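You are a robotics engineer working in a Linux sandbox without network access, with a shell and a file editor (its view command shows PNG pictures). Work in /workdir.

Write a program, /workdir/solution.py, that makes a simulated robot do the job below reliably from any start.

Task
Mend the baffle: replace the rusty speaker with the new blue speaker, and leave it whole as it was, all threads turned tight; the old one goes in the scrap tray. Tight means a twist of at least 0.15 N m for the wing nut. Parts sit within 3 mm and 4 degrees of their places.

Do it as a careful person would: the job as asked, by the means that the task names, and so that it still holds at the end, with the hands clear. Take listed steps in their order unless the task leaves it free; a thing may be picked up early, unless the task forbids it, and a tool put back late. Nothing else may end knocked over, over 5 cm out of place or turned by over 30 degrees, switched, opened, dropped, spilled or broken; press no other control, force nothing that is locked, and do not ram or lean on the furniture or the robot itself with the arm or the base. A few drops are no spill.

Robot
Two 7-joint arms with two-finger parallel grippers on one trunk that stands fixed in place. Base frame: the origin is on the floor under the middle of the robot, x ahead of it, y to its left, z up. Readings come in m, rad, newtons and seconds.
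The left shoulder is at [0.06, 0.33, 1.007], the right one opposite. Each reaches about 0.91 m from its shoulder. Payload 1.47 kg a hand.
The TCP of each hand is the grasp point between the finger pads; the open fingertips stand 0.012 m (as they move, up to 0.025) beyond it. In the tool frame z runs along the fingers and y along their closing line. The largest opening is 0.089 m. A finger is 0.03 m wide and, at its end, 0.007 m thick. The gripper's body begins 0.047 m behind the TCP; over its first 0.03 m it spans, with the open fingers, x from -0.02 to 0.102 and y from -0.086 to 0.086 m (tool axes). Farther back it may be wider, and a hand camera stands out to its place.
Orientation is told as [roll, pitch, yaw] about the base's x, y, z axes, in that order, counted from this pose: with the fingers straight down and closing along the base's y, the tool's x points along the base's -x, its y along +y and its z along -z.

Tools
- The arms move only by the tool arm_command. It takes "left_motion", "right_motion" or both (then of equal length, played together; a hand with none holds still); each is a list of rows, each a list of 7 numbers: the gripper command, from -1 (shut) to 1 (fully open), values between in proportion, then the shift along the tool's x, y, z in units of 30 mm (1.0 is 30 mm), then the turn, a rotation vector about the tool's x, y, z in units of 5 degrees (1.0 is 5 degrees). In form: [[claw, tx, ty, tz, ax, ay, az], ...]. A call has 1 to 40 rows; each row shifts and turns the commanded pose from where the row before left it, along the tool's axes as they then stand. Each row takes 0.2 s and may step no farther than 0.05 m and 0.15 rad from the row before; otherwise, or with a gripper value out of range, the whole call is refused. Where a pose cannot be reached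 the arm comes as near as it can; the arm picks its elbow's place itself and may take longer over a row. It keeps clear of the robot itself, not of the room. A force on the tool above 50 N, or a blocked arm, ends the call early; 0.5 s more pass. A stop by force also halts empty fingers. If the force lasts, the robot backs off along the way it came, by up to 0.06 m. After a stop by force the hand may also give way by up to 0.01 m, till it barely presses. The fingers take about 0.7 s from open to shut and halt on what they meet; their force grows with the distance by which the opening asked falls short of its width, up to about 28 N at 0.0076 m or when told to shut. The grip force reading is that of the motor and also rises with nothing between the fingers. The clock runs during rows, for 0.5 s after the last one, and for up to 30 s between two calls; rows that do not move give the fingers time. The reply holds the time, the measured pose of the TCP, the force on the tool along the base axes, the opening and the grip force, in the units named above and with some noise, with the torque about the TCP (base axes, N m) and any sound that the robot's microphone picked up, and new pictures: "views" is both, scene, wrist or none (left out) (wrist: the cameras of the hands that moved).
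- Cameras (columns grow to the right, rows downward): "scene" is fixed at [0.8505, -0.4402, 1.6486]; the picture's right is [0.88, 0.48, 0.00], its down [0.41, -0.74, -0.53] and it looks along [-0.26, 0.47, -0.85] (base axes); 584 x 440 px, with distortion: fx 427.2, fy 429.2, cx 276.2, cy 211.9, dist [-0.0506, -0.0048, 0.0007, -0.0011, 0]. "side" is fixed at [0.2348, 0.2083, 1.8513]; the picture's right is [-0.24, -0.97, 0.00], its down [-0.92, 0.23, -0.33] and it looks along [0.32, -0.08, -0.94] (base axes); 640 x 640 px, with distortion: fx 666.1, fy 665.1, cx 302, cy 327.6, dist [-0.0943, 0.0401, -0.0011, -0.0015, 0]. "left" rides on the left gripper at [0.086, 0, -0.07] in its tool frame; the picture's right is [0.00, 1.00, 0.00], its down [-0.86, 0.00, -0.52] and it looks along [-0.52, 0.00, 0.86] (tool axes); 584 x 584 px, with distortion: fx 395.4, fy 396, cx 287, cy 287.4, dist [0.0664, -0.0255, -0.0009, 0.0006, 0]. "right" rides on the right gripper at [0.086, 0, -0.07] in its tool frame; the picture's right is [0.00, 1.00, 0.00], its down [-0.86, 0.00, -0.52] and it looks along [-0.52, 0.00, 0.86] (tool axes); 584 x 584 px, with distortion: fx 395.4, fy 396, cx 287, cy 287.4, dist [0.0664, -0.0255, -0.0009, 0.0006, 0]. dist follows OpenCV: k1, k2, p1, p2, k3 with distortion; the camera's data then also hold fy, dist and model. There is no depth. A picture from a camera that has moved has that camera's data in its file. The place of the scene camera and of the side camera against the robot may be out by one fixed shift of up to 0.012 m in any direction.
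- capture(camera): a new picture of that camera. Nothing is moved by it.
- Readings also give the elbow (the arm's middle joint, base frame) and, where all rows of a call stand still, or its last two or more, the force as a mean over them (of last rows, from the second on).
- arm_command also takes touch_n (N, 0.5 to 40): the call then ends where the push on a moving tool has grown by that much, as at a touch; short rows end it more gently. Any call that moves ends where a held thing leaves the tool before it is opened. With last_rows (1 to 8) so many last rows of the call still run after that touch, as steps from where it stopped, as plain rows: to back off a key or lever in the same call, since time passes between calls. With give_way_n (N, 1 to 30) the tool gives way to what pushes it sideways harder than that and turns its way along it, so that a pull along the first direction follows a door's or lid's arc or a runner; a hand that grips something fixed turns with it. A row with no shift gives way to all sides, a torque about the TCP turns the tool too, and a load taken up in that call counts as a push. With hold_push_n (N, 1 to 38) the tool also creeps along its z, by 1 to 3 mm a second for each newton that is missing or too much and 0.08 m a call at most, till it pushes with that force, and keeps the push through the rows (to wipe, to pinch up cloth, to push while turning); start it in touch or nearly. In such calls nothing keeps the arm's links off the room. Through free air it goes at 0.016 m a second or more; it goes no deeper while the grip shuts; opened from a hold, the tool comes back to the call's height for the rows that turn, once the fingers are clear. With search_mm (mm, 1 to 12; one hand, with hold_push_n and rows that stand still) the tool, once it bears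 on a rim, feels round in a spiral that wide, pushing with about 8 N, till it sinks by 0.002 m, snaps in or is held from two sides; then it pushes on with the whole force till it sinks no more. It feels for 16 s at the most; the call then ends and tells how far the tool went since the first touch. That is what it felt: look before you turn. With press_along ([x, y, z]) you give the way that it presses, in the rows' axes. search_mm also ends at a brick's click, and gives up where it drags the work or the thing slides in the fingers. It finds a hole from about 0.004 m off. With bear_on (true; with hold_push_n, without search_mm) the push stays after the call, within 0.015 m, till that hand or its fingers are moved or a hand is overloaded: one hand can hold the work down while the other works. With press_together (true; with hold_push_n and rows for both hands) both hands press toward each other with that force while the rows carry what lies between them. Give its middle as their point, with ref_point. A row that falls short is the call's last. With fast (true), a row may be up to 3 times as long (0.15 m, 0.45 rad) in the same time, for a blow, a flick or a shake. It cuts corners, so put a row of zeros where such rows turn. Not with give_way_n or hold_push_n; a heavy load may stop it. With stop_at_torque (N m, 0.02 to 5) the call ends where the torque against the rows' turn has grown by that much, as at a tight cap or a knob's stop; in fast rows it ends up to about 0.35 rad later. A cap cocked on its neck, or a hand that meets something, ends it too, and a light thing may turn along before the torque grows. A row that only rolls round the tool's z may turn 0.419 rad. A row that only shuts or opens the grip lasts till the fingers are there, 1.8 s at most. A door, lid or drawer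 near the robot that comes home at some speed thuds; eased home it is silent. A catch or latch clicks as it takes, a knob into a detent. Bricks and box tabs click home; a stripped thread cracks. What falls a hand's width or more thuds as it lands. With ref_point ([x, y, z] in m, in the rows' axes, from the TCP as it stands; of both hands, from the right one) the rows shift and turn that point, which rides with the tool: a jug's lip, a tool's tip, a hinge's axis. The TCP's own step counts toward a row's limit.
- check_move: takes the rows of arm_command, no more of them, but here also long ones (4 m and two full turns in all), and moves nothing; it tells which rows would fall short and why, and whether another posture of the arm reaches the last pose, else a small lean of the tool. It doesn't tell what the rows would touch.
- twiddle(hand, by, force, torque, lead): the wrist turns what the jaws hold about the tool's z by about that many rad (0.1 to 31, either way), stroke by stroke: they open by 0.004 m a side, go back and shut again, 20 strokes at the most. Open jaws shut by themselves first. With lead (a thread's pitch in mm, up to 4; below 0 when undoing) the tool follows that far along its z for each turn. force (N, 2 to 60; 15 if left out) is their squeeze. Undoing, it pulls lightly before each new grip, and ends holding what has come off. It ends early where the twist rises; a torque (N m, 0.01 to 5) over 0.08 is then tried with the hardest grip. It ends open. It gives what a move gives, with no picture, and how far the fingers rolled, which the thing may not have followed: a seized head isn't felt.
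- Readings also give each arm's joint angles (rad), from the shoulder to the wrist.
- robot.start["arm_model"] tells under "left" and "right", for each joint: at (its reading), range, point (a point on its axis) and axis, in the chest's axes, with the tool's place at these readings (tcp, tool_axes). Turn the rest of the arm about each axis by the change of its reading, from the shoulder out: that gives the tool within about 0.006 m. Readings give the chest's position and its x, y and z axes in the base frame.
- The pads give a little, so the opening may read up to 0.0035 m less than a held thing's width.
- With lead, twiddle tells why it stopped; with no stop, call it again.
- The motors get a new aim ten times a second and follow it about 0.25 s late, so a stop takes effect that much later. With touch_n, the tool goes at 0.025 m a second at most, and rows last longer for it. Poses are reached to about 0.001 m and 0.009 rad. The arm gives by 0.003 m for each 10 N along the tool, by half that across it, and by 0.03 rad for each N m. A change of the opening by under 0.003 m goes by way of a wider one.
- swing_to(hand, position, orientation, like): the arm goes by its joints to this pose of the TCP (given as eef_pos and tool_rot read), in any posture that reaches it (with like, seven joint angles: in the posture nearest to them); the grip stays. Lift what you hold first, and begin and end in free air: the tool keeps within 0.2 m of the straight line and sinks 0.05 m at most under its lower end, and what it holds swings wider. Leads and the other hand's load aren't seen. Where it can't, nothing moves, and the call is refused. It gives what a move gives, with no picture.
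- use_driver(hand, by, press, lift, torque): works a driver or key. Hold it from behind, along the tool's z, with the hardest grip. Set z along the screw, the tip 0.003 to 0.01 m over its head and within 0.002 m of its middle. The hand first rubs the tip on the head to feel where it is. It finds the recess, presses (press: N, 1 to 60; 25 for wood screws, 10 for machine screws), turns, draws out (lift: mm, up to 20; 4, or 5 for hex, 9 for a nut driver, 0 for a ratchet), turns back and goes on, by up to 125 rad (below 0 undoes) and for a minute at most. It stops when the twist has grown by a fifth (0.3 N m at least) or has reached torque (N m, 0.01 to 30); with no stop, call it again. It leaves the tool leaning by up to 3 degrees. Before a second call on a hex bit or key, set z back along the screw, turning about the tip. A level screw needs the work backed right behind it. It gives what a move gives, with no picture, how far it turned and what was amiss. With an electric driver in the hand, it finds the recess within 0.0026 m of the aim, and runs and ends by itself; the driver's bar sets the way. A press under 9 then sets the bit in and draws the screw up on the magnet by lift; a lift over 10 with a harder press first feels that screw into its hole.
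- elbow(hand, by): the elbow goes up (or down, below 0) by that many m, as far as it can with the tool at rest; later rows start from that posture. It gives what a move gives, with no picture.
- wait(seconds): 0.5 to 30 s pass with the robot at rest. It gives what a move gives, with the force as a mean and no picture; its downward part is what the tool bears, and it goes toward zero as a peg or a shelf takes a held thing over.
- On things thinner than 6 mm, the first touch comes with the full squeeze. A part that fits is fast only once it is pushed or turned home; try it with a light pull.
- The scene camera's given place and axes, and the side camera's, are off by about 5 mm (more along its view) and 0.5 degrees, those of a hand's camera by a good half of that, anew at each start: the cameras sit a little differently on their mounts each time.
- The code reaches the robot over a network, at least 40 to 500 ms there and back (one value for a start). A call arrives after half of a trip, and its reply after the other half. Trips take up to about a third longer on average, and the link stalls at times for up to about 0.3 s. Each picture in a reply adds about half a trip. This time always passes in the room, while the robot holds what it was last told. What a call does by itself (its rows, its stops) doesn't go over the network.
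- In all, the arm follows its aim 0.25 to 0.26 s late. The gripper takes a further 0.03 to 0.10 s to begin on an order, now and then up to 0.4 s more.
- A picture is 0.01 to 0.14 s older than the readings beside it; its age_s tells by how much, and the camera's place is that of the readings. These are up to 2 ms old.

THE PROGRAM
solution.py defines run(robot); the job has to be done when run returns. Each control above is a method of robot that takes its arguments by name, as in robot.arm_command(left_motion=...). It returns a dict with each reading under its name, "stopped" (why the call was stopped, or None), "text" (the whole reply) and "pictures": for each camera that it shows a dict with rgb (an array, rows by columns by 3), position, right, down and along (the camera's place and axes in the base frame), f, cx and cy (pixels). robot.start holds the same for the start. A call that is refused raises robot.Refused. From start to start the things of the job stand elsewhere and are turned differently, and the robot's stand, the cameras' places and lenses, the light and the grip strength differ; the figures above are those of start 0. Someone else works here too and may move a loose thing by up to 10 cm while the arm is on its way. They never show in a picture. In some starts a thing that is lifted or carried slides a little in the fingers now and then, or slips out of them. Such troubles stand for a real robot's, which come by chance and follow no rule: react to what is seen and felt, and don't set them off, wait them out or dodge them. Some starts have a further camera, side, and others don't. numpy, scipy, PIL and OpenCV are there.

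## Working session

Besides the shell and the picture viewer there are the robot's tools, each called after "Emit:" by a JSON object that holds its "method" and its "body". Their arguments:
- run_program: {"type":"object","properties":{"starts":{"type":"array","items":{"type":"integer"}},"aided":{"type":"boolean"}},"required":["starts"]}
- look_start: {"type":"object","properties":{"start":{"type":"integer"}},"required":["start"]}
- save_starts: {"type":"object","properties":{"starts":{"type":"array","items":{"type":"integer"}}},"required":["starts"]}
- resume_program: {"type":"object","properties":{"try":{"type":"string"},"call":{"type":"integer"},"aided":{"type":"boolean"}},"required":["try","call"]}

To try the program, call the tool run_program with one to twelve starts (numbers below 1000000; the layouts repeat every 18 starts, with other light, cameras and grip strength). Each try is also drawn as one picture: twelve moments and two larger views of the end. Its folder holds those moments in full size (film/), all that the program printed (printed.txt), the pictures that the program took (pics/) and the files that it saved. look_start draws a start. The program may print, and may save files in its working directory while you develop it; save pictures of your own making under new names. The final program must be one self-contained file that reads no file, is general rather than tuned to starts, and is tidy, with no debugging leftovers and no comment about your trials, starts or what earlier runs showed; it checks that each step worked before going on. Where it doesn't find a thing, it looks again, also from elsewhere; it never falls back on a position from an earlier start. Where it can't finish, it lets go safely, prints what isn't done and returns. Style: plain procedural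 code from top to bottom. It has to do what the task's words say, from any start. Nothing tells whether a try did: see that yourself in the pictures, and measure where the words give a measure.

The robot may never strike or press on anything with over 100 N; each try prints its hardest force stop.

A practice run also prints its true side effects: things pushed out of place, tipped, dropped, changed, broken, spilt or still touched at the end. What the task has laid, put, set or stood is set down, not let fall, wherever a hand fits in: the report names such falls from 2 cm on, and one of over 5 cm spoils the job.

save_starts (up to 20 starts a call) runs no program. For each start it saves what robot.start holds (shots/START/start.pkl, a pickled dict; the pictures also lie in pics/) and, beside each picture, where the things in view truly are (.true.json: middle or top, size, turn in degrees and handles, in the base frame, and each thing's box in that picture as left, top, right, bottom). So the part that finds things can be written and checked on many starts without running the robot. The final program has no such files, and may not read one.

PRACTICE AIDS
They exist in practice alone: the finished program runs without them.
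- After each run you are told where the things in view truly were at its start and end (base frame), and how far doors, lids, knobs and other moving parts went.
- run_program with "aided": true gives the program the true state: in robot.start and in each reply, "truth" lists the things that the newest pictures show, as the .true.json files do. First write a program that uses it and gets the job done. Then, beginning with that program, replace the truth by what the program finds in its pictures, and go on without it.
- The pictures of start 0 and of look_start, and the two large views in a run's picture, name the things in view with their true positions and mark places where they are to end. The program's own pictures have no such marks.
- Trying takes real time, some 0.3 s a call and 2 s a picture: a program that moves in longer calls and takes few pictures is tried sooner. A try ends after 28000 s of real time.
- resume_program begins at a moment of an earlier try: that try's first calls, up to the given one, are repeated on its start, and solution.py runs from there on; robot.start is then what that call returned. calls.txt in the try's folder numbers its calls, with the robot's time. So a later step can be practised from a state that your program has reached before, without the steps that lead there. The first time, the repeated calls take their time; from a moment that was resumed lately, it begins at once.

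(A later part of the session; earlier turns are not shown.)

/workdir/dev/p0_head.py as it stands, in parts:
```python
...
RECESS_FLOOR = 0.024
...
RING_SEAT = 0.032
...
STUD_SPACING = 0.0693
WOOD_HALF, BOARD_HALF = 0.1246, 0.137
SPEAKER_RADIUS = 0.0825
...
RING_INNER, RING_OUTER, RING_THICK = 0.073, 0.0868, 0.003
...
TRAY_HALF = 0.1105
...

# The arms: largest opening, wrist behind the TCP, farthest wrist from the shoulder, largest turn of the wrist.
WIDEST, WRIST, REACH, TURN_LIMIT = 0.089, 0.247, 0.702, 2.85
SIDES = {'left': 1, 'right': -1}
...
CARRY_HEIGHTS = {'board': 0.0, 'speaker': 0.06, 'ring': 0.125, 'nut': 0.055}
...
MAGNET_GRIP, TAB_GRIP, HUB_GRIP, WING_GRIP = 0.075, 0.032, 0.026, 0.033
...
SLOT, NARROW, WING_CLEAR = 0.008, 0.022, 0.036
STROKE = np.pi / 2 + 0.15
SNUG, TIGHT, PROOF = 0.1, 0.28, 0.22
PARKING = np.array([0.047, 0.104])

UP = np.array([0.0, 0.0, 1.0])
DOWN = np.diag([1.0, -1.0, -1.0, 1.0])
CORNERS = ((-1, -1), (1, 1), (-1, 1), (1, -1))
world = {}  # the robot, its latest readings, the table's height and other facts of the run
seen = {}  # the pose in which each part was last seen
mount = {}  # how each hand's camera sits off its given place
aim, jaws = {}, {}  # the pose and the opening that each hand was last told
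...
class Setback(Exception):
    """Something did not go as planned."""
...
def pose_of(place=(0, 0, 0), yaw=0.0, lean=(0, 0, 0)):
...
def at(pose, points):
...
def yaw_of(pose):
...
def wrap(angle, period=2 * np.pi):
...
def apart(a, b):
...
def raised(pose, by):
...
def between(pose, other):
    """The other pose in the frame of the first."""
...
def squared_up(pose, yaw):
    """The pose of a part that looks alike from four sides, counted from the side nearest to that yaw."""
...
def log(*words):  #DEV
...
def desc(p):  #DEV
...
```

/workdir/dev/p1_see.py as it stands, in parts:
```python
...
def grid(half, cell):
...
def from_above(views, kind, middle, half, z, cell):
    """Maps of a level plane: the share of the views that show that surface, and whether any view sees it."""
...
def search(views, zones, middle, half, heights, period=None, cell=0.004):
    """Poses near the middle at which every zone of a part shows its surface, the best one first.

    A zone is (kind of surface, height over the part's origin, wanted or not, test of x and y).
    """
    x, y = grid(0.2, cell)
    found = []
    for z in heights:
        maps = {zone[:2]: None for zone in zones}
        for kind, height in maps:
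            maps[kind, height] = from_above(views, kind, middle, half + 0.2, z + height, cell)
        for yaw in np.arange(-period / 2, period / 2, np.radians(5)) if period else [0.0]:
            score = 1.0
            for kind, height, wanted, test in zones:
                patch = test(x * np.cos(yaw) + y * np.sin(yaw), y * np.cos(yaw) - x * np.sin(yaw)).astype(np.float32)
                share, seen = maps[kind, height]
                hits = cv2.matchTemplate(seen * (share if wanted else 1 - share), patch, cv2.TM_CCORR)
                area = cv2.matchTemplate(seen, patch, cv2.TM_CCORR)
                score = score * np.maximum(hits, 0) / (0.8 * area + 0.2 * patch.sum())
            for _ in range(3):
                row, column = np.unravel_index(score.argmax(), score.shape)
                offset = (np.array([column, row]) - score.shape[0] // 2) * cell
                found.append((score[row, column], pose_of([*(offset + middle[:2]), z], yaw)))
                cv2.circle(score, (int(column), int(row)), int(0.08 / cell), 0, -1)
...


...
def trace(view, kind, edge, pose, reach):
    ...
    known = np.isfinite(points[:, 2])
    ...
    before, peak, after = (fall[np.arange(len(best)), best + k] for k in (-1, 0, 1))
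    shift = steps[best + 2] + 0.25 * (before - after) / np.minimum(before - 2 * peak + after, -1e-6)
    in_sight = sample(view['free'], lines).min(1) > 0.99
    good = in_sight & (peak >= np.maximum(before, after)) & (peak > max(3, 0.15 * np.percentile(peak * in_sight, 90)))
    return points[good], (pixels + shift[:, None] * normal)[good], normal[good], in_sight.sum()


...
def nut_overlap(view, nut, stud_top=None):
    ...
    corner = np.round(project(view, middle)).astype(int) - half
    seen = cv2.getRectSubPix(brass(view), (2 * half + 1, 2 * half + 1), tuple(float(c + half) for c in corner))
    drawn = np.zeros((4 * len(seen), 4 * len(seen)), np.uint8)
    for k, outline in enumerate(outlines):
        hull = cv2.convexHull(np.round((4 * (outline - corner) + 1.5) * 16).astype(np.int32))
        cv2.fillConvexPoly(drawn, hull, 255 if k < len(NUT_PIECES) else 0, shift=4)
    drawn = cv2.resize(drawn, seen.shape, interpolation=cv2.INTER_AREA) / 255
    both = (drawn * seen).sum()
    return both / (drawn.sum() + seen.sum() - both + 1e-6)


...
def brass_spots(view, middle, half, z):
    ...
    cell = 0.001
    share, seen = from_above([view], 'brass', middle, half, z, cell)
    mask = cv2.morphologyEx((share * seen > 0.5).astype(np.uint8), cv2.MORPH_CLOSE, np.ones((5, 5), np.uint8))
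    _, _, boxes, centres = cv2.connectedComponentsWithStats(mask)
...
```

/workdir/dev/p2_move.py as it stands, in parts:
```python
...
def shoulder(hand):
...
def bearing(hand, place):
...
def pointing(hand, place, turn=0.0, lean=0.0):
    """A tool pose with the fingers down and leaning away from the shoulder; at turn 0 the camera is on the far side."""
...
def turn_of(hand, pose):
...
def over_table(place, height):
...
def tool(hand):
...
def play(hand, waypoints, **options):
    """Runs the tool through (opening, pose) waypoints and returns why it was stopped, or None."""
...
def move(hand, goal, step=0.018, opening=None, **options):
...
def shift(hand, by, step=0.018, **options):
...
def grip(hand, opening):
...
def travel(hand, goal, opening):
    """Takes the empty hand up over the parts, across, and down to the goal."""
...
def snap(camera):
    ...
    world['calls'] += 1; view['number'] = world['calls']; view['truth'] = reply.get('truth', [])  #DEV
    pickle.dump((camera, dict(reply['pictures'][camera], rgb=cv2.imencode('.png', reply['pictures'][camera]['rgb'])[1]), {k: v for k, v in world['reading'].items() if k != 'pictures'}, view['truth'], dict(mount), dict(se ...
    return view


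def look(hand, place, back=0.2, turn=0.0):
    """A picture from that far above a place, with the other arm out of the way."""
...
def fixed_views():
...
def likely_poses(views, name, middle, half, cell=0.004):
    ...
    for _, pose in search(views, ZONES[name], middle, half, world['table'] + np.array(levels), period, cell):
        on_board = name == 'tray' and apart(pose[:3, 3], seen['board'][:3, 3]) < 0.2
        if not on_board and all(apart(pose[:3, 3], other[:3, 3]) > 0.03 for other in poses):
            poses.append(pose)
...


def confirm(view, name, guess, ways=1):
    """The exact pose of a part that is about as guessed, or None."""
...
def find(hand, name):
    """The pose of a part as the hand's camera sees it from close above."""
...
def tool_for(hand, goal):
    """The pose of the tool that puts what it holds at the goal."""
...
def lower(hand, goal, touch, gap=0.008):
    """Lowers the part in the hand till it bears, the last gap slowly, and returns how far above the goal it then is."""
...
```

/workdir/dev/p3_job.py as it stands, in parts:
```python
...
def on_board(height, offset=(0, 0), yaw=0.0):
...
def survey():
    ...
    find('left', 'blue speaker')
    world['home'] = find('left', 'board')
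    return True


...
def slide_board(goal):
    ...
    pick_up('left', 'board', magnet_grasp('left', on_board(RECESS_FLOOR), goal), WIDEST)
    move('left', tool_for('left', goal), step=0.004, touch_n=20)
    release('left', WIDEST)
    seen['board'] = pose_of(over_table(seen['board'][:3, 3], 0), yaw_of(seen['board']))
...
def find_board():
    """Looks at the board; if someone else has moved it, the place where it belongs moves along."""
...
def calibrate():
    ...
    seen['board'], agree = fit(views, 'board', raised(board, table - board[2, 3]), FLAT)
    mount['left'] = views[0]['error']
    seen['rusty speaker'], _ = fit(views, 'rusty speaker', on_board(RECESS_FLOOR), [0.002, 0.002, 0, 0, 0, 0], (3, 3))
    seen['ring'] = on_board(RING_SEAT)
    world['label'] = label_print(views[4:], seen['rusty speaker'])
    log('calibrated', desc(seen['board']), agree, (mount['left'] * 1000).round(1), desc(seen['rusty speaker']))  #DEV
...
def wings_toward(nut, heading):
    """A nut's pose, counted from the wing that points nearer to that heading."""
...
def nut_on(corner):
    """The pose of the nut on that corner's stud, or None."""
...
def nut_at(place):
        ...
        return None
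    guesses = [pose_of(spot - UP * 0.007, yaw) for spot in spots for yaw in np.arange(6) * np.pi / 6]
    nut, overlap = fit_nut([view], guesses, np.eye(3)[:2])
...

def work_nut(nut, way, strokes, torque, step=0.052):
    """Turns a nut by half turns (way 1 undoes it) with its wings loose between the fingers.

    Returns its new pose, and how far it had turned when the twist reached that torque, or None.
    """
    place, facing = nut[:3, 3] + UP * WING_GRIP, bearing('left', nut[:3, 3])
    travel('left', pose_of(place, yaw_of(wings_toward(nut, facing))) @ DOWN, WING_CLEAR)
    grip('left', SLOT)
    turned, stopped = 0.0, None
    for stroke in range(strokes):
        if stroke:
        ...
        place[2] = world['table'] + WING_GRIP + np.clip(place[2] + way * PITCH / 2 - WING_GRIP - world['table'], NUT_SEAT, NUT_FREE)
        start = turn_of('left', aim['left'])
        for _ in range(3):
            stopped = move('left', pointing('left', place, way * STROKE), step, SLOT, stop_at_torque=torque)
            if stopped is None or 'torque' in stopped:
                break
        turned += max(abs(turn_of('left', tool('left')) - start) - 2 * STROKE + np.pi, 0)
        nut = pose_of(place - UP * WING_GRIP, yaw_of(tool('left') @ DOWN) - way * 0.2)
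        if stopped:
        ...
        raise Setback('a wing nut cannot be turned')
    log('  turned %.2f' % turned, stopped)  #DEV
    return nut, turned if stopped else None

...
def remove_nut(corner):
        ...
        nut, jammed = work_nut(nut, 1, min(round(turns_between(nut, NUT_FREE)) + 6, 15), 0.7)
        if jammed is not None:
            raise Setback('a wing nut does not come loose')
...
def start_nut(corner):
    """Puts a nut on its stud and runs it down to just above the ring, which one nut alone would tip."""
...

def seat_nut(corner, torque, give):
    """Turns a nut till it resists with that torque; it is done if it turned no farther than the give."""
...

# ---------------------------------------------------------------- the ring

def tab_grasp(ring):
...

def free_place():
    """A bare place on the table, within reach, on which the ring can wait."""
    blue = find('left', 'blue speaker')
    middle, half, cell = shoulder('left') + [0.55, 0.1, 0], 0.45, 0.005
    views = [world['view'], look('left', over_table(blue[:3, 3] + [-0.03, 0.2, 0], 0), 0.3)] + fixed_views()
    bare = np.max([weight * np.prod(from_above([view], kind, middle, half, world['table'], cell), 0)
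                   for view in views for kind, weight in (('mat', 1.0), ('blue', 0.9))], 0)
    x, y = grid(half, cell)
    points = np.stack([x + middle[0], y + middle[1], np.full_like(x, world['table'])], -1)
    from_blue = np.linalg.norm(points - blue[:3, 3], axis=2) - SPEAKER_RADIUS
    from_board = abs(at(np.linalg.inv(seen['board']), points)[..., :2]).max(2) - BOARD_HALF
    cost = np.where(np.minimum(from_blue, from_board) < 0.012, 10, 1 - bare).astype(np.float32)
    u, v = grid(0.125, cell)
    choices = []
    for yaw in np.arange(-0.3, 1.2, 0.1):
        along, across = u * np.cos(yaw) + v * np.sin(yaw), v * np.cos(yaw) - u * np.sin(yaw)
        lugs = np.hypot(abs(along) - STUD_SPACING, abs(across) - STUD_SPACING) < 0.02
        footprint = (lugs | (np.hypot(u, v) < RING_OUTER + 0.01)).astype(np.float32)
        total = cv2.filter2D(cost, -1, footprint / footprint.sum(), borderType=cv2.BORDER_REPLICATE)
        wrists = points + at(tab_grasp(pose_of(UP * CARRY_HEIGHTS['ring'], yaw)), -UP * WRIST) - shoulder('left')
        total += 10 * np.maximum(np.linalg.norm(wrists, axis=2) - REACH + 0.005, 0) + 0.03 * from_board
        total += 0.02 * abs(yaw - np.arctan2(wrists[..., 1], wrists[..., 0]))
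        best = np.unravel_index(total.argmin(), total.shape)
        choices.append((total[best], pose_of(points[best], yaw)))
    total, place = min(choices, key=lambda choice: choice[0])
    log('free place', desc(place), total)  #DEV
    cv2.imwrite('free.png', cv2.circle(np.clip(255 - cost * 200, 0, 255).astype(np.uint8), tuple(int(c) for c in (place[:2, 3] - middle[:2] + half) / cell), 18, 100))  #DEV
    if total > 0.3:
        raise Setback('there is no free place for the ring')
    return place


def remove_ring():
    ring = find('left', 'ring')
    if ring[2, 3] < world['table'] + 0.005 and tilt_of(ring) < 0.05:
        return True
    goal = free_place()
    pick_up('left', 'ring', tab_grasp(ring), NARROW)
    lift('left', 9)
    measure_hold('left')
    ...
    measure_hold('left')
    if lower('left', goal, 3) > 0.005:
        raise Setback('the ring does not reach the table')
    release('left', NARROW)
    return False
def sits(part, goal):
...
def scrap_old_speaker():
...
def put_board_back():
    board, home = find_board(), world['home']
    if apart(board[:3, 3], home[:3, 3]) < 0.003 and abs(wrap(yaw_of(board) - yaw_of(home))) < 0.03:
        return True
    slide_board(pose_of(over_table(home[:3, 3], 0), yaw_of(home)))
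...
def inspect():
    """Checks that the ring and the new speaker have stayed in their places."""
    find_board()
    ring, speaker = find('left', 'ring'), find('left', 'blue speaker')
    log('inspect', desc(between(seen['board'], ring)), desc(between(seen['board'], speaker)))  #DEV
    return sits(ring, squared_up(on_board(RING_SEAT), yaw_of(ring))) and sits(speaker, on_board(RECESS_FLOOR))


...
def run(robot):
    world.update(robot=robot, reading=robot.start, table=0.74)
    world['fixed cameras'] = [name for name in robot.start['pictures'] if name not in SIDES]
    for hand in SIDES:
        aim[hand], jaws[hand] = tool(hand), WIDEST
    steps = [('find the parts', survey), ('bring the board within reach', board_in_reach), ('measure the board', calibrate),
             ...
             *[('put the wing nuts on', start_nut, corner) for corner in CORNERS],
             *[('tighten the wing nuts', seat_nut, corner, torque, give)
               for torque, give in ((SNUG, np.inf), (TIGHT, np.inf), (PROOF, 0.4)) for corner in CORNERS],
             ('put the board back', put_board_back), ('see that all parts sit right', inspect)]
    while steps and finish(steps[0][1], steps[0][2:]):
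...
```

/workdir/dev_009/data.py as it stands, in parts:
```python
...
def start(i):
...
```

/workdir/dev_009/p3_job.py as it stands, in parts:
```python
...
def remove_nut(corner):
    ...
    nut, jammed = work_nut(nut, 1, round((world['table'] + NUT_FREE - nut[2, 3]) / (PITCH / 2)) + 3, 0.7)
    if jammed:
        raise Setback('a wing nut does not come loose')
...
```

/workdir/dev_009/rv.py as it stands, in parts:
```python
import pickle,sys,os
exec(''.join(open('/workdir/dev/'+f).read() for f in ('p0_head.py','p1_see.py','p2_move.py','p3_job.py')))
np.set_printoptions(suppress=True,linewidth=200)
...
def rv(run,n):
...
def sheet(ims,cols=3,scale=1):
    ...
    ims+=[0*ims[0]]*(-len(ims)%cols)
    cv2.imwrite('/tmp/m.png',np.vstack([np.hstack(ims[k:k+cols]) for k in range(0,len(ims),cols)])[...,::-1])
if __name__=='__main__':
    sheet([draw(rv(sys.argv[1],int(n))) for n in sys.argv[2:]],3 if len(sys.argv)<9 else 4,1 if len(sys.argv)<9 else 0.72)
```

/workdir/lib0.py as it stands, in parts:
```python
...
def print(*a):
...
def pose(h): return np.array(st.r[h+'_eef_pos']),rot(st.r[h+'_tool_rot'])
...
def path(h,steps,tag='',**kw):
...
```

```bash
cd /workdir/runs; for r in 009_start1 009_start3 010_start6 010_start2 010_start4 010_start7 010_start11 010_start13 010_start15; do echo == $r; grep "fit board" $r/log.txt | head -2 | cut -c1-150; grep "calibrated\|working place" $r/log.txt | head -3| cut -c1-150; grep -A200 "===== put_board_back" $r/log.txt | grep "fit board" | awk 'NR==1{print} {l=$0} END{print l}' | cut -c1-150; done; grep -B8 "free place" 010_start8/log.txt | head -12 | cut -c1-200
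```

```text
== 009_start1
   25   fit board (694.0 57.4 740.0 y-2.4 t0.0) agree 1.00 from (690.0 54.0 740.0 y0.0 t0.0) [#10 true 694 59 foot 740 y-92.0 t0]
   28   fit board (694.1 57.0 740.0 y-2.4 t0.0) agree 1.00 from (694.0 57.4 740.0 y-2.4 t0.0) [#12 true 694 59 foot 740 y-92.0 t0]
   28 working place (604.1 92.0 740.0 y-2.4 t0.0)
   48 working place (601.6 89.1 740.0 y-1.5 t0.0)
   82 calibrated (606.3 91.2 740.0 y-1.2 t0.0) 1.0 [-1.   2.6 -2.2  1.6  3.1  6.2] (606.3 91.1 764.0 y-1.2 t0.0)

== 009_start3
   25   fit board (720.3 148.5 740.0 y9.4 t0.0) agree 1.00 from (725.8 149.9 740.0 y10.0 t0.0) [#10 true 724 149 foot 740 y-81.0 t0]
   27   fit board (720.2 148.4 740.0 y9.4 t0.0) agree 1.00 from (720.3 148.5 740.0 y9.4 t0.0) [#12 true 724 149 foot 740 y-81.0 t0]
   27 working place (635.2 183.4 740.0 y9.4 t0.0)
   45 working place (633.0 178.8 740.0 y11.0 t0.0)
   73 calibrated (640.9 179.3 739.8 y11.0 t0.0) 1.0 [-1.1 -3.3  0.8 -5.2  0.3 -2.3] (640.9 179.3 763.8 y11.0 t0.0)

== 010_start6
   27   fit board (708.3 103.7 740.0 y-3.0 t0.0) agree 1.00 from (695.9 95.8 740.0 y0.0 t0.0) [#12 true 706 104 foot 740 y-93.0 t0]
   30   fit board (708.2 104.0 740.0 y-3.0 t0.0) agree 1.00 from (708.6 103.9 740.0 y-3.0 t0.0) [#15 true 706 104 foot 740 y-93.0 t0]
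   30 working place (623.2 129.0 740.0 y-3.0 t0.0)
   55 working place (621.7 128.1 740.0 y-3.3 t0.0)
   99 calibrated (623.3 127.9 739.9 y-3.2 t0.0) 0.9988674971687429 [ 1.3 -0.6  6.9  1.  -1.3  0.3] (623.3 127.8 763.9 y-3.2 t0.0)
 1768   fit board (622.2 128.0 739.9 y-3.3 t0.0) agree 1.00 from (622.0 128.3 739.9 y-3.3 t0.0) [#811 true 623 129 foot 740 y-93.0 t0]
 1912   fit board (695.6 101.4 739.9 y-3.2 t0.0) agree 1.00 from (696.6 100.8 739.9 y-3.3 t0.0) [#906 true 696 102 foot 740 y-93.0 t0]
== 010_start2
   24   fit board (657.0 214.2 740.0 y4.9 t0.0) agree 1.00 from (666.0 216.3 740.0 y5.0 t0.0) [#12 true 657 214 foot 740 y-85.0 t0]
   27   fit board (656.9 214.2 740.0 y5.0 t0.0) agree 1.00 from (656.8 214.2 740.0 y4.9 t0.0) [#15 true 657 214 foot 740 y-85.0 t0]
   27 working place (646.9 214.3 740.0 y5.0 t0.0)
   46 working place (645.2 215.4 740.0 y4.9 t0.0)
   83 calibrated (651.9 215.5 739.8 y4.7 t0.0) 0.9968520461699895 [-0.6  1.2 -3.4 -4.7 -2.2 -4.1] (651.6 215.6 763.8 y4.7 t0.0)
 1579   fit board (652.5 215.8 739.8 y4.7 t0.0) agree 1.00 from (652.4 215.7 739.8 y4.7 t0.0) [#788 true 652 215 foot 740 y-85.0 t0]
 1817   fit board (654.4 215.5 739.8 y4.8 t0.0) agree 1.00 from (654.4 215.2 739.8 y4.8 t0.0) [#950 true 654 215 foot 740 y-85.0 t0]
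== 010_start4
   26   fit board (638.7 89.1 740.0 y7.8 t0.0) agree 1.00 from (641.9 90.0 740.0 y5.0 t0.0) [#12 true 638 89 foot 740 y-82.0 t0]
   29   fit board (638.7 89.1 740.0 y7.8 t0.0) agree 1.00 from (638.7 89.0 740.0 y7.8 t0.0) [#15 true 638 89 foot 740 y-82.0 t0]
   29 working place (603.6 104.1 740.0 y7.8 t0.0)
   49 working place (601.7 102.9 740.0 y6.8 t0.0)
   89 calibrated (606.5 103.5 739.8 y6.6 t0.0) 1.0 [ 0.3 -0.3  2.2  0.5 -0.8 -5.3] (606.4 103.5 763.8 y6.6 t0.0)
 1671   fit board (606.4 104.4 739.8 y6.6 t0.0) agree 1.00 from (606.6 104.3 739.8 y6.6 t0.0) [#811 true 606 104 foot 740 y-83.0 t0]
 1802   fit board (635.0 89.3 739.8 y6.5 t0.0) agree 1.00 from (634.9 89.5 739.8 y7.2 t0.0) [#906 true 635 89 foot 740 y-83.0 t0]
== 010_start7
   24   fit board (538.9 152.7 740.0 y-17.3 t0.0) agree 1.00 from (539.8 155.8 740.0 y-15.0 t0.0) [#12 true 540 155 foot 740 y-107.0 t0]
   27   fit board (538.9 152.7 740.0 y-17.3 t0.0) agree 1.00 from (538.9 152.6 740.0 y-17.3 t0.0) [#15 true 540 155 foot 740 y-107.0 t0]
   27 working place (538.9 152.7 740.0 y-17.2 t0.0)
   64 calibrated (539.9 154.6 740.0 y-17.2 t0.0) 1.0 [-2.3 -1.5  2.5 -2.3  1.8  2.8] (539.6 154.6 764.0 y-17.2 t0.0)
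   70 working place (539.7 154.6 740.0 y-17.2 t0.0)
 1546   fit board (538.4 154.5 740.0 y-17.3 t0.0) agree 1.00 from (538.4 154.7 740.0 y-17.3 t0.0) [#782 true 538 155 foot 740 y-107.0 t0]
 1733   fit board (538.5 154.7 740.0 y-17.2 t0.0) agree 1.00 from (538.5 154.4 740.0 y-17.2 t0.0) [#911 true 538 155 foot 740 y-107.0 t0]
== 010_start11
   23   fit board (616.4 59.3 740.0 y5.9 t0.0) agree 1.00 from (624.2 66.0 740.0 y5.0 t0.0) [#12 true 615 60 foot 740 y-84.0 t0]
   26   fit board (616.1 58.8 740.0 y5.9 t0.0) agree 1.00 from (616.2 59.1 740.0 y5.9 t0.0) [#15 true 615 60 foot 740 y-84.0 t0]
   26 working place (586.0 68.8 740.0 y5.9 t0.0)
   44 working place (587.0 67.7 740.0 y5.3 t0.0)
   80 calibrated (586.5 69.1 739.8 y5.6 t0.0) 1.0 [-1.5 -0.6  3.6  1.1 -4.7  1.5] (586.5 69.0 763.8 y5.6 t0.0)
 1564   fit board (586.0 69.2 739.8 y5.6 t0.0) agree 1.00 from (585.9 69.4 739.8 y5.6 t0.0) [#818 true 586 69 foot 740 y-84.0 t0]
 1680   fit board (613.7 61.7 739.8 y5.2 t0.0) agree 1.00 from (613.0 62.2 739.8 y5.6 t0.0) [#913 true 614 61 foot 740 y-85.0 t0]
== 010_start13
   23   fit board (525.1 120.1 740.0 y1.6 t0.0) agree 1.00 from (528.1 119.9 740.0 y0.0 t0.0) [#12 true 526 119 foot 740 y-88.0 t0]
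   26   fit board (524.7 120.0 740.0 y1.6 t0.0) agree 1.00 from (525.0 120.1 740.0 y1.6 t0.0) [#15 true 526 119 foot 740 y-88.0 t0]
   26 working place (524.7 120.0 740.0 y1.6 t0.0)
   60 calibrated (526.9 118.8 740.0 y1.5 t0.0) 0.9923913043478261 [ 0.4 -0.2 -3.3  2.1  3.7  0.4] (526.6 118.8 764.0 y1.5 t0.0)
   66 working place (526.9 118.9 740.0 y1.5 t0.0)
 1560   fit board (524.1 119.5 740.0 y1.4 t0.0) agree 1.00 from (524.0 119.7 740.0 y1.4 t0.0) [#812 true 523 120 foot 740 y-89.0 t0]
 1616   fit board (524.1 119.7 740.0 y1.4 t0.0) agree 1.00 from (524.1 119.7 740.0 y1.4 t0.0) [#869 true 523 120 foot 740 y-89.0 t0]
== 010_start15
   26   fit board (718.8 127.0 740.0 y-17.6 t0.0) agree 1.00 from (726.0 131.8 740.0 y-15.0 t0.0) [#12 true 723 125 foot 740 y-108.0 t0]
   30   fit board (718.5 127.2 740.0 y-17.6 t0.0) agree 1.00 from (718.6 126.9 740.0 y-17.6 t0.0) [#15 true 723 125 foot 740 y-108.0 t0]
   30 working place (643.5 142.3 740.0 y-17.6 t0.0)
   53 working place (641.0 142.7 740.0 y-17.7 t0.0)
   95 calibrated (650.7 140.7 740.1 y-17.5 t0.0) 0.9720496894409938 [ 0.2 -3.9 -3.1 -2.9 -1.5  1.1] (650.7 140.8 764.1 y-17.5 t0.0)
 1717   fit board (648.6 141.5 740.1 y-17.5 t0.0) agree 1.00 from (648.3 141.3 740.1 y-17.5 t0.0) [#804 true 649 141 foot 740 y-108.0 t0]
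 1857   fit board (716.1 128.1 740.1 y-17.4 t0.0) agree 1.00 from (715.3 128.7 740.1 y-17.4 t0.0) [#899 true 717 128 foot 740 y-108.0 t0]
  622   nut at (676.4 158.0 769.7 y75.1 t0.0) overlap 0.85 [#268 true 677 158 foot 770 y-104.0 t0]
  622 ===== remove_ring ()
  625     . 269 l 5 (677.2 158.5 883.8 y-104.4 t0.2) miss [ 0.2  0.4 -0.9] F [0.0, -1.4, -1.1] T [0.0, -0.04, -0.01] op 36.4 gf 0 j7 -1.40
  627     . 270 l 7 (687.2 267.9 972.0 y-5.8 t0.1) miss [-0.3  0.2  0.3] F [-0.9, -0.4, 0.2] T [0.0, -0.03, -0.02] op 88.7 gf 0 j7 0.03
  628   fit ring (657.2 270.5 770.9 y-14.5 t0.3) agree 0.97 from (657.7 270.7 771.7 y-14.6 t0.0) [#272 true 658 271 foot 772 y-105.0 t0]
  633     . 273 l 10 (692.9 608.4 944.0 y23.9 t3.3) miss [-0.5  0.3 -0.6] F [-0.3, 0.5, 0.3] T [0.04, -0.02, 0.06] op 88.7 gf 0 j7 -0.02
  634   fit blue speaker (676.1 600.7 740.0 y-0.0 t0.1) agree 1.00 from (676.9 600.8 745.0 y0.0 t0.4) [#275 true 676 601 foot 740 y-82.0 t0]
  638     . 276 l 7 (608.9 771.4 1031.3 y38.7 t14.9) miss [-0.3  0.3  1.7] F [0.4, -0.6, 0.2] T [0.0, 0.0, -0.03] op 88.7 gf 0 j7 -0.05
  639 free place (740.1 -5.0 739.7 y-17.2 t0.0) 0.00682196
--
  690     . 298 l 1 (575.7 292.5 810.2 y75.5 t0.1) miss [0.2 0.1 0. ] F [0.0, 1.0, -0.3] T [0.01, -0.01, 0.0] op 20.7 gf 0 j7 1.37
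  692     . 299 l 6 (576.3 292.3 884.1 y75.5 t0.1) miss [ 0.7 -0.1 -0.6] F [-0.8, 0.3, 0.1] T [0.02, -0.01, -0.02] op 20.7 gf 0 j7 1.38
```

```bash
cd /workdir; cp -r dev dev_010; python - <<'EOF'
import re
def sub(f,a,b,n=1):
    s=open(f).read(); assert s.count(a)>=1,(f,a); 
    assert n==0 or s.count(a)==n,(f,a,s.count(a))
    open(f,'w').write(s.replace(a,b))
H,S,M,J=['dev/'+f for f in ('p0_head.py','p1_see.py','p2_move.py','p3_job.py')]
sub(H,"""# The arms: largest opening, wrist behind the TCP, farthest wrist from the shoulder, largest turn of the wrist.
WIDEST, WRIST, REACH, TURN_LIMIT = 0.089, 0.247, 0.702, 2.85""","""# The arms: largest opening, wrist behind the TCP, farthest wrist from the shoulder.
WIDEST, WRIST, REACH = 0.089, 0.247, 0.702""")
sub(H,"SNUG, TIGHT, PROOF = 0.1, 0.28, 0.22\n","# Twists (N m): where a nut has met the ring, and where it is tight with a good margin.\nSNUG, TIGHT = 0.1, 0.24\n")
# names
sub(S,"""                share, seen = maps[kind, height]
                hits = cv2.matchTemplate(seen * (share if wanted else 1 - share), patch, cv2.TM_CCORR)
                area = cv2.matchTemplate(seen, patch, cv2.TM_CCORR)""","""                share, covered = maps[kind, height]
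                hits = cv2.matchTemplate(covered * (share if wanted else 1 - share), patch, cv2.TM_CCORR)
                area = cv2.matchTemplate(covered, patch, cv2.TM_CCORR)""")
sub(S,"    shift = steps[best + 2]","    offset = steps[best + 2]")
sub(S,"(pixels + shift[:, None] * normal)","(pixels + offset[:, None] * normal)")
sub(S,"""    seen = cv2.getRectSubPix(""","""    patch = cv2.getRectSubPix(""")
sub(S,"""np.zeros((4 * len(seen), 4 * len(seen)), np.uint8)
    for k, outline in enumerate(outlines):
        hull = cv2.convexHull(np.round((4 * (outline - corner) + 1.5) * 16).astype(np.int32))""","""np.zeros((4 * len(patch), 4 * len(patch)), np.uint8)
    for k, pixels in enumerate(outlines):
        hull = cv2.convexHull(np.round((4 * (pixels - corner) + 1.5) * 16).astype(np.int32))""")
sub(S,"""drawn, seen.shape, interpolation=cv2.INTER_AREA) / 255
    both = (drawn * seen).sum()
    return both / (drawn.sum() + seen.sum() - both + 1e-6)""","""drawn, patch.shape, interpolation=cv2.INTER_AREA) / 255
    both = (drawn * patch).sum()
    return both / (drawn.sum() + patch.sum() - both + 1e-6)""")
sub(S,"""    share, seen = from_above([view], 'brass', middle, half, z, cell)
    mask = cv2.morphologyEx((share * seen > 0.5)""","""    share, covered = from_above([view], 'brass', middle, half, z, cell)
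    mask = cv2.morphologyEx((share * covered > 0.5)""")
sub(M,"""        on_board = name == 'tray' and apart(pose[:3, 3], seen['board'][:3, 3]) < 0.2
        if not on_board and""","""        is_board = name == 'tray' and apart(pose[:3, 3], seen['board'][:3, 3]) < 0.2
        if not is_board and""")
sub(J,"pose_of(spot - UP * 0.007, yaw) for spot in spots","pose_of(middle - UP * 0.007, yaw) for middle in spots")
# board
sub(J,"""    world['home'] = find('left', 'board')
""","""    world['home'] = find('left', 'board')
    world['view of home'] = world['view']
""")
sub(J,"""    move('left', tool_for('left', goal), step=0.004, touch_n=20)
""","""    way = goal[:3, 3] - seen['board'][:3, 3]
    play_in_grip = 0.002 * way / np.linalg.norm(way)
    move('left', tool_for('left', pose_of(play_in_grip) @ goal), step=0.004, touch_n=35)
""")
sub(J,"""    mount['left'] = views[0]['error']
""","""    mount['left'] = views[0]['error']
    home = confirm(world['view of home'], 'board', raised(world['home'], table - world['home'][2, 3]))
    world['home'] = world['home'] if home is None else home
""")
sub(J,"""    if apart(board[:3, 3], home[:3, 3]) < 0.003 and abs(wrap(yaw_of(board) - yaw_of(home))) < 0.03:
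""","""    if apart(board[:3, 3], home[:3, 3]) < 0.004 and abs(wrap(yaw_of(board) - yaw_of(home))) < 0.05:
""")
# nuts
s=open(J).read()
a=s.index("def seat_nut("); b=s.index("# ---------------------------------------------------------------- the ring")
s=s[:a]+'''def seat_nut(corner):
    """Runs a nut down till it bears on the ring."""
    find_board()
    nut = nut_on(corner)
    if nut is None:
        start_nut(corner)
        return False
    return work_nut(nut, -1, 8, SNUG)[1]


def steady_twist():
    """The twist with which the resting hand bears on a nut."""
    twists = []
    for _ in range(3):
        world['reading'] = world['robot'].wait(seconds=0.5)
        world['calls'] += 1  #DEV
        twists.append(world['reading']['left_ft_torque'][2])
    return np.median(twists)


def tighten_nut(corner):
    """Turns a seated nut on in small steps till it is tight, and says whether it hardly moved for that."""
    find_board()
    nut = nut_on(corner)
    if nut is None:
        seat_nut(corner)
        return False
    straddle(nut, 0.9)
    twists = [0.0]
    while min(twists[-2:]) < TIGHT and turn_of('left', aim['left']) > -2.2 and world['reading']['left_opening'] < 0.016:
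        play('left', [(SLOT, aim['left'] @ pose_of(yaw=0.15))] * 2)
        twists.append(steady_twist())
    grip('left', WING_CLEAR)
    log('  TWISTS', corner, *['%.2f' % t for t in twists[1:]])  #DEV
    return min(twists[-2:]) >= TIGHT and len(twists) <= 6


def tighten_nuts():
    """Goes round all nuts crosswise, as one may ease another."""
    return all([tighten_nut(corner) for corner in CORNERS])


'''+s[b:]
open(J,'w').write(s)
sub(J,'''def work_nut(nut, way, strokes, torque, step=0.052):
    """Turns a nut by half turns (way 1 undoes it) with its wings loose between the fingers.

    Returns its new pose, and how far it had turned when the twist reached that torque, or None.
    """
    place, facing = nut[:3, 3] + UP * WING_GRIP, bearing('left', nut[:3, 3])
    travel('left', pose_of(place, yaw_of(wings_toward(nut, facing))) @ DOWN, WING_CLEAR)
    grip('left', SLOT)
    turned, stopped = 0.0, None
''','''def straddle(nut, turn=0.0):
    """Takes a nut's wings loosely between the fingers, with the wrist near that turn."""
    heading = yaw_of(wings_toward(nut, bearing('left', nut[:3, 3]) + turn))
    travel('left', pose_of(nut[:3, 3] + UP * WING_GRIP, heading) @ DOWN, WING_CLEAR)
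    grip('left', SLOT)


def work_nut(nut, way, strokes, torque):
    """Turns a nut by half turns (way 1 undoes it). Returns its new pose, and whether the twist rose to that torque."""
    straddle(nut)
    place, stopped = nut[:3, 3] + UP * WING_GRIP, None
''')
sub(J,"""        start = turn_of('left', aim['left'])
        for _ in range(3):
            stopped = move('left', pointing('left', place, way * STROKE), step, SLOT, stop_at_torque=torque)""","""        for _ in range(3):
            stopped = move('left', pointing('left', place, way * STROKE), 0.052, SLOT, stop_at_torque=torque)""")
sub(J,"""        turned += max(abs(turn_of('left', tool('left')) - start) - 2 * STROKE + np.pi, 0)
""","")
sub(J,"""    log('  turned %.2f' % turned, stopped)  #DEV
    return nut, turned if stopped else None""","""    log('  strokes', stroke + 1, stopped)  #DEV
    return nut, bool(stopped)""")
sub(J,"        if jammed is not None:","        if jammed:")
sub(J,"""             *[('tighten the wing nuts', seat_nut, corner, torque, give)
               for torque, give in ((SNUG, np.inf), (TIGHT, np.inf), (PROOF, 0.4)) for corner in CORNERS],
""","""             *[('run the wing nuts down', seat_nut, corner) for corner in CORNERS], ('tighten the wing nuts', tighten_nuts),
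""")
sub(J,'''    """Checks that the ring and the new speaker have stayed in their places."""
    find_board()
    ring, speaker = find('left', 'ring'), find('left', 'blue speaker')
    log('inspect', desc(between(seen['board'], ring)), desc(between(seen['board'], speaker)))  #DEV
    return sits(ring, squared_up(on_board(RING_SEAT), yaw_of(ring))) and sits(speaker, on_board(RECESS_FLOOR))
''','''    """Checks that the ring has stayed in its place, and the rusty speaker in the tray."""
    find_board()
    ring = find('left', 'ring')
    log('inspect', desc(between(seen['board'], ring)))  #DEV
    return sits(ring, squared_up(on_board(RING_SEAT), yaw_of(ring))) and scrap_old_speaker()
''')
s=open(J).read()
a=s.index("def free_place("); b=s.index("def remove_ring(")
s=s[:a]+'''def free_place():
    """A bare place on the table, within reach and beside the board, on which the ring can wait."""
    blue = find('left', 'blue speaker')
    views = [world['view'], look('left', over_table(blue[:3, 3] + [-0.03, 0.2, 0], 0), 0.3)] + fixed_views()
    return barest_place(views)


def barest_place(views):
    middle, half, cell = shoulder('left') + [0.5, 0.1, 0], 0.5, 0.005
    bare = np.max([weight * np.prod(from_above([view], kind, middle, half, world['table'], cell), 0)
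                   for view in views for kind, weight in (('mat', 1.0), ('blue', 0.9))], 0)
    x, y = grid(half, cell)
    points = np.stack([x + middle[0], y + middle[1], np.full_like(x, world['table'])], -1)
    from_board = abs(at(np.linalg.inv(seen['board']), points)[..., :2]).max(2) - BOARD_HALF
    from_others = [np.linalg.norm(points - seen['blue speaker'][:3, 3], axis=2) - SPEAKER_RADIUS,
                   *[np.linalg.norm(points - place[:3, 3], axis=2) - 0.03 for place in world['bad places']]]
    bare = np.where(np.min([from_board, *from_others], 0) < 0.012, -9, bare).astype(np.float32)
    detour = 0.03 * from_board + np.maximum(points[..., 0] - seen['board'][0, 3] - 0.05, 0)
    u, v = grid(0.125, cell)
    choices = []
    for yaw in np.arange(-0.3, 1.2, 0.1):
        along, across = u * np.cos(yaw) + v * np.sin(yaw), v * np.cos(yaw) - u * np.sin(yaw)
        lugs = np.hypot(abs(along) - STUD_SPACING, abs(across) - STUD_SPACING) < 0.02
        footprint = (lugs | (np.hypot(u, v) < RING_OUTER + 0.01)).astype(np.float32)
        cost = 1 - cv2.filter2D(bare, -1, footprint / footprint.sum(), borderType=cv2.BORDER_CONSTANT) + detour
        wrists = points + at(tab_grasp(pose_of(UP * CARRY_HEIGHTS['ring'], yaw)), -UP * WRIST) - shoulder('left')
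        cost += 10 * np.maximum(np.linalg.norm(wrists, axis=2) - REACH + 0.005, 0)
        cost += 0.02 * abs(yaw - np.arctan2(wrists[..., 1], wrists[..., 0]))
        best = np.unravel_index(cost.argmin(), cost.shape)
        choices.append((cost[best], pose_of(points[best], yaw)))
    cost, place = min(choices, key=lambda choice: choice[0])
    log('free place', desc(place), cost)  #DEV
    cv2.imwrite('free.png', cv2.circle(np.clip(55 + bare * 200, 0, 255).astype(np.uint8), tuple(int(c) for c in (place[:2, 3] - middle[:2] + half) / cell), 18, 100))  #DEV
    if cost > 0.3:
        raise Setback('there is no free place for the ring')
    return place


'''+s[b:]
open(J,'w').write(s)
sub(J,"""    if lower('left', goal, 3) > 0.005:
        raise Setback('the ring does not reach the table')""","""    if lower('left', goal, 3) > 0.005:
        world['bad places'].append(goal)
        raise Setback('the ring does not reach the table')""")
sub(J,"""    world['fixed cameras'] = [name for name in robot.start['pictures'] if name not in SIDES]
""","""    world['fixed cameras'] = [name for name in robot.start['pictures'] if name not in SIDES]
    world['bad places'] = []
""")
sub(M,"if k not in ('robot', 'log', 'reading')","if k not in ('robot', 'log', 'reading', 'view', 'view of home')")
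EOF
python build.py; python lint.py
cat > dev/t7.py <<'EOF'
import re,glob
exec(open('/workdir/dev/rv.py').read().split("if __name__")[0])
ims=[]
for run in sorted(glob.glob('/workdir/runs/009*')+glob.glob('/workdir/runs/010*')):
    run=os.path.basename(run); L=open(f'/workdir/runs/{run}/log.txt').read().split('\n')
    k=next((i for i,l in enumerate(L) if 'free place' in l),None)
    if k is None: continue
    n=int(re.search(r'\[#(\d+)',next(l for l in L[:k][::-1] if 'fit blue' in l)).group(1))
    ns=[m for m in range(n,n+9) if os.path.exists(f'/workdir/runs/{run}/v{m:04d}.pkl')]
    views=[rv(run,m) for m in ns]
    views=[v for i,v in enumerate(views) if i<2 or v['name'] not in SIDES]
    world['bad places']=[]
    print(run,desc(seen['board']),desc(seen['blue speaker']),[v['name'] for v in views],end=' ')
    try: barest_place(views)
    except Setback as e: print(e)
    im=cv2.imread('free.png'); im=np.ascontiguousarray(np.rot90(im[::-1],1)); cv2.putText(im,run[4:],(3,14),0,0.5,(255,255,0),1); ims.append(im)
ims+=[0*ims[0]]*(-len(ims)%4)
cv2.imwrite('/tmp/m.png',cv2.resize(np.vstack([np.hstack(ims[k:k+4]) for k in range(0,len(ims),4)]),None,fx=1.4,fy=1.4))
EOF
cd dev; python t7.py
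```

```text
1319 lines
unused local near in true
unused local side in make_view
shadows z in make_view
shadows x in make_view
shadows y in make_view
shadows x in project
shadows y in project
shadows z in from_above
shadows x in from_above
shadows y in from_above
shadows x in search
shadows y in search
shadows z in search
shadows x in lambda
shadows y in lambda
shadows x in lambda
shadows y in lambda
shadows x in lug_patches
shadows y in lug_patches
unused local turns in four_times
unused local name in fit
unused local pose in misfit
unused local radius in cylinder
unused local low in cylinder
unused local high in cylinder
shadows z in cylinder
unused local nut in overlap
unused local step in climb
shadows z in brass_spots
shadows y in places_to_try
shadows x in working_place
shadows y in working_place
shadows x in barest_place
shadows y in barest_place
unused set()
long lines []
009_start0 (620.4 196.4 740.0 y-12.9 t0.0) (643.4 508.6 739.4 y-0.0 t0.2) ['left', 'left', 'scene', 'side'] free place (535.1 665.0 740.0 y28.6 t0.0) 0.06733781934923966
009_start1 (605.5 91.9 740.0 y-1.2 t0.0) (636.9 339.9 740.6 y-0.0 t0.2) ['left', 'left', 'scene', 'side'] free place (580.0 525.1 740.0 y0.0 t0.0) 0.033492531889262
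009_start10 (512.0 144.4 739.8 y-6.0 t0.0) (553.9 472.1 739.9 y0.0 t0.1) ['left', 'left', 'scene', 'side'] free place (455.0 635.1 739.8 y40.1 t0.0) 0.029986446139647235
009_start3 (640.6 179.5 739.8 y11.0 t0.0) (755.4 475.4 740.1 y0.0 t0.1) ['left', 'left', 'scene', 'side'] free place (649.8 634.9 739.8 y28.6 t0.0) 0.015522309928069735
010_start11 (586.3 69.1 739.8 y5.5 t0.0) (609.9 331.5 739.8 y0.0 t0.0) ['left', 'left', 'scene', 'side'] free place (500.1 515.0 739.8 y22.9 t0.0) 0.009503314285808818
010_start12 (585.0 83.5 739.9 y17.6 t0.0) (690.3 359.0 739.9 y-0.0 t0.0) ['left', 'left', 'scene', 'side'] free place (549.7 505.0 739.9 y17.2 t0.0) 0.00929307001213549
010_start13 (526.9 118.8 740.0 y1.5 t0.0) (499.2 387.3 740.0 y0.0 t0.0) ['left', 'left', 'scene', 'side'] free place (545.1 594.9 740.0 y28.6 t0.0) 0.010156498309414456
010_start14 (567.5 230.8 740.0 y-6.3 t0.0) (563.3 518.2 740.0 y0.0 t0.0) ['left', 'left', 'scene', 'side'] free place (505.0 700.1 740.0 y34.4 t0.0) 0.045028616448543425
010_start15 (650.3 140.9 740.1 y-17.5 t0.0) (760.1 413.7 740.1 y0.0 t0.0) ['left', 'left', 'scene', 'side'] free place (640.1 564.8 740.1 y22.9 t0.0) 0.013853192086665857
010_start2 (651.9 215.6 739.8 y4.8 t0.0) (662.7 525.2 739.8 y0.0 t0.0) ['left', 'left', 'scene', 'side'] free place (550.0 680.3 739.8 y34.4 t0.0) 0.03959478516770395
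010_start4 (606.6 103.9 739.8 y6.7 t0.0) (679.0 391.2 739.8 y0.0 t0.0) ['left', 'left', 'scene', 'side'] free place (549.9 535.0 739.8 y22.9 t0.0) 0.009022433340503112
010_start5 (563.2 29.2 740.0 y2.8 t0.0) (563.7 365.8 740.0 y0.0 t0.0) ['left', 'left', 'scene', 'side'] free place (495.0 545.1 740.0 y17.2 t0.0) 0.06772758312390909
010_start6 (623.3 127.9 739.9 y-3.2 t0.0) (703.7 473.5 739.9 y0.0 t0.0) ['left', 'left', 'scene', 'side'] free place (639.9 654.8 739.9 y28.6 t0.0) 0.05811485331076562
010_start7 (539.8 154.5 740.0 y-17.1 t0.0) (616.5 512.3 740.0 y0.0 t0.0) ['left', 'left', 'scene', 'side'] free place (439.8 434.8 740.0 y11.5 t0.0) 0.004819728967871753
010_start8 (657.7 270.5 739.7 y-14.6 t0.0) (676.0 600.6 739.7 y-0.0 t0.0) ['left', 'left', 'scene', 'side'] free place (580.1 35.0 739.7 y-5.7 t0.0) 0.06761092258161287
010_start9 (624.7 154.3 740.0 y-1.7 t0.0) (700.4 421.6 740.0 y0.0 t0.0) ['left', 'left', 'scene', 'side'] free place (549.9 555.0 740.0 y22.9 t0.0) 0.008563869238023939
```

View /tmp/m.png

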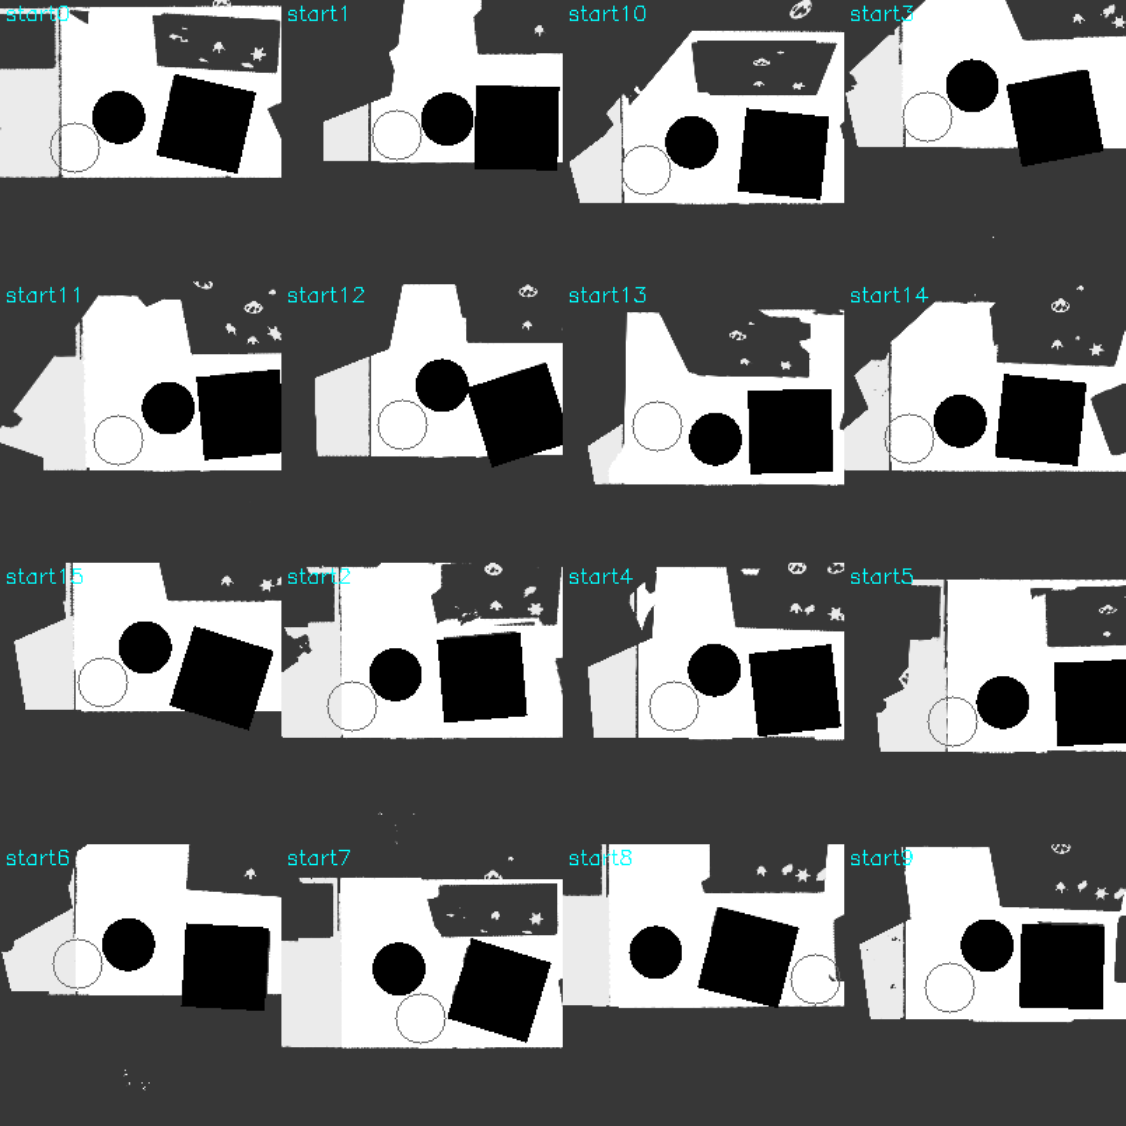

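```bash
cd /workdir; cat > dev/ed.py <<'EOF'
def sub(f,a,b,n=1):
    s=open(f).read(); assert s.count(a)>=1,(f,a)
    assert n==0 or s.count(a)==n,(f,a,s.count(a))
    open(f,'w').write(s.replace(a,b))
def cut(f,a,b,new):
    s=open(f).read(); i=s.index(a); j=s.index(b,i+1)
    open(f,'w').write(s[:i]+new+s[j:])
H,S,M,J=['/workdir/dev/'+f for f in ('p0_head.py','p1_see.py','p2_move.py','p3_job.py')]
EOF
python - <<'EOF'
exec(open('/workdir/dev/ed.py').read())
sub(J,"('blue', 0.9))","('blue', 0.96))")
sub(J,"""    from_others = [np.linalg.norm(points - seen['blue speaker'][:3, 3], axis=2) - SPEAKER_RADIUS,
""","""    from_others = [abs(at(np.linalg.inv(seen['tray']), points)[..., :2]).max(2) - TRAY_HALF - 0.015,
                   np.linalg.norm(points - seen['blue speaker'][:3, 3], axis=2) - SPEAKER_RADIUS,
""")
EOF
python build.py; cd dev; python t7.py | cut -c1-12,85-
```

```text
1320 lines
009_start0 (left', 'scene', 'side'] free place (550.1 675.0 740.0 y34.4 t0.0) 0.055338092937060955
009_start1 (ft', 'scene', 'side'] free place (580.0 525.1 740.0 y0.0 t0.0) 0.03343757640677909
009_start10 eft', 'scene', 'side'] free place (455.0 635.1 739.8 y40.1 t0.0) 0.02757162356121706
009_start3 (ft', 'scene', 'side'] free place (649.8 634.9 739.8 y28.6 t0.0) 0.013925143866668368
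010_start11 t', 'scene', 'side'] free place (500.1 515.0 739.8 y22.9 t0.0) 0.009503314285808818
010_start12 eft', 'scene', 'side'] free place (549.7 505.0 739.9 y17.2 t0.0) 0.00929307001213549
010_start13 ft', 'scene', 'side'] free place (545.1 594.9 740.0 y28.6 t0.0) 0.010156498309414456
010_start14 eft', 'scene', 'side'] free place (505.0 700.1 740.0 y34.4 t0.0) 0.03970490839113986
010_start15 left', 'scene', 'side'] free place (640.1 564.8 740.1 y22.9 t0.0) 0.013494372125118006
010_start2 (t', 'scene', 'side'] free place (560.0 685.3 739.8 y34.4 t0.0) 0.022372997213166726
010_start4 (t', 'scene', 'side'] free place (549.9 535.0 739.8 y22.9 t0.0) 0.009022433340503112
010_start5 (', 'scene', 'side'] free place (515.0 550.1 740.0 y22.9 t0.0) 0.04517647796645959
010_start6 (ft', 'scene', 'side'] free place (639.9 654.8 739.9 y28.6 t0.0) 0.030885007786931398
010_start7 (eft', 'scene', 'side'] free place (439.8 434.8 740.0 y11.5 t0.0) 0.004819728967871753
010_start8 (left', 'scene', 'side'] free place (600.1 780.0 739.7 y40.1 t0.0) 0.03526785218387296
010_start9 (ft', 'scene', 'side'] free place (549.9 555.0 740.0 y22.9 t0.0) 0.008563869238023939
```

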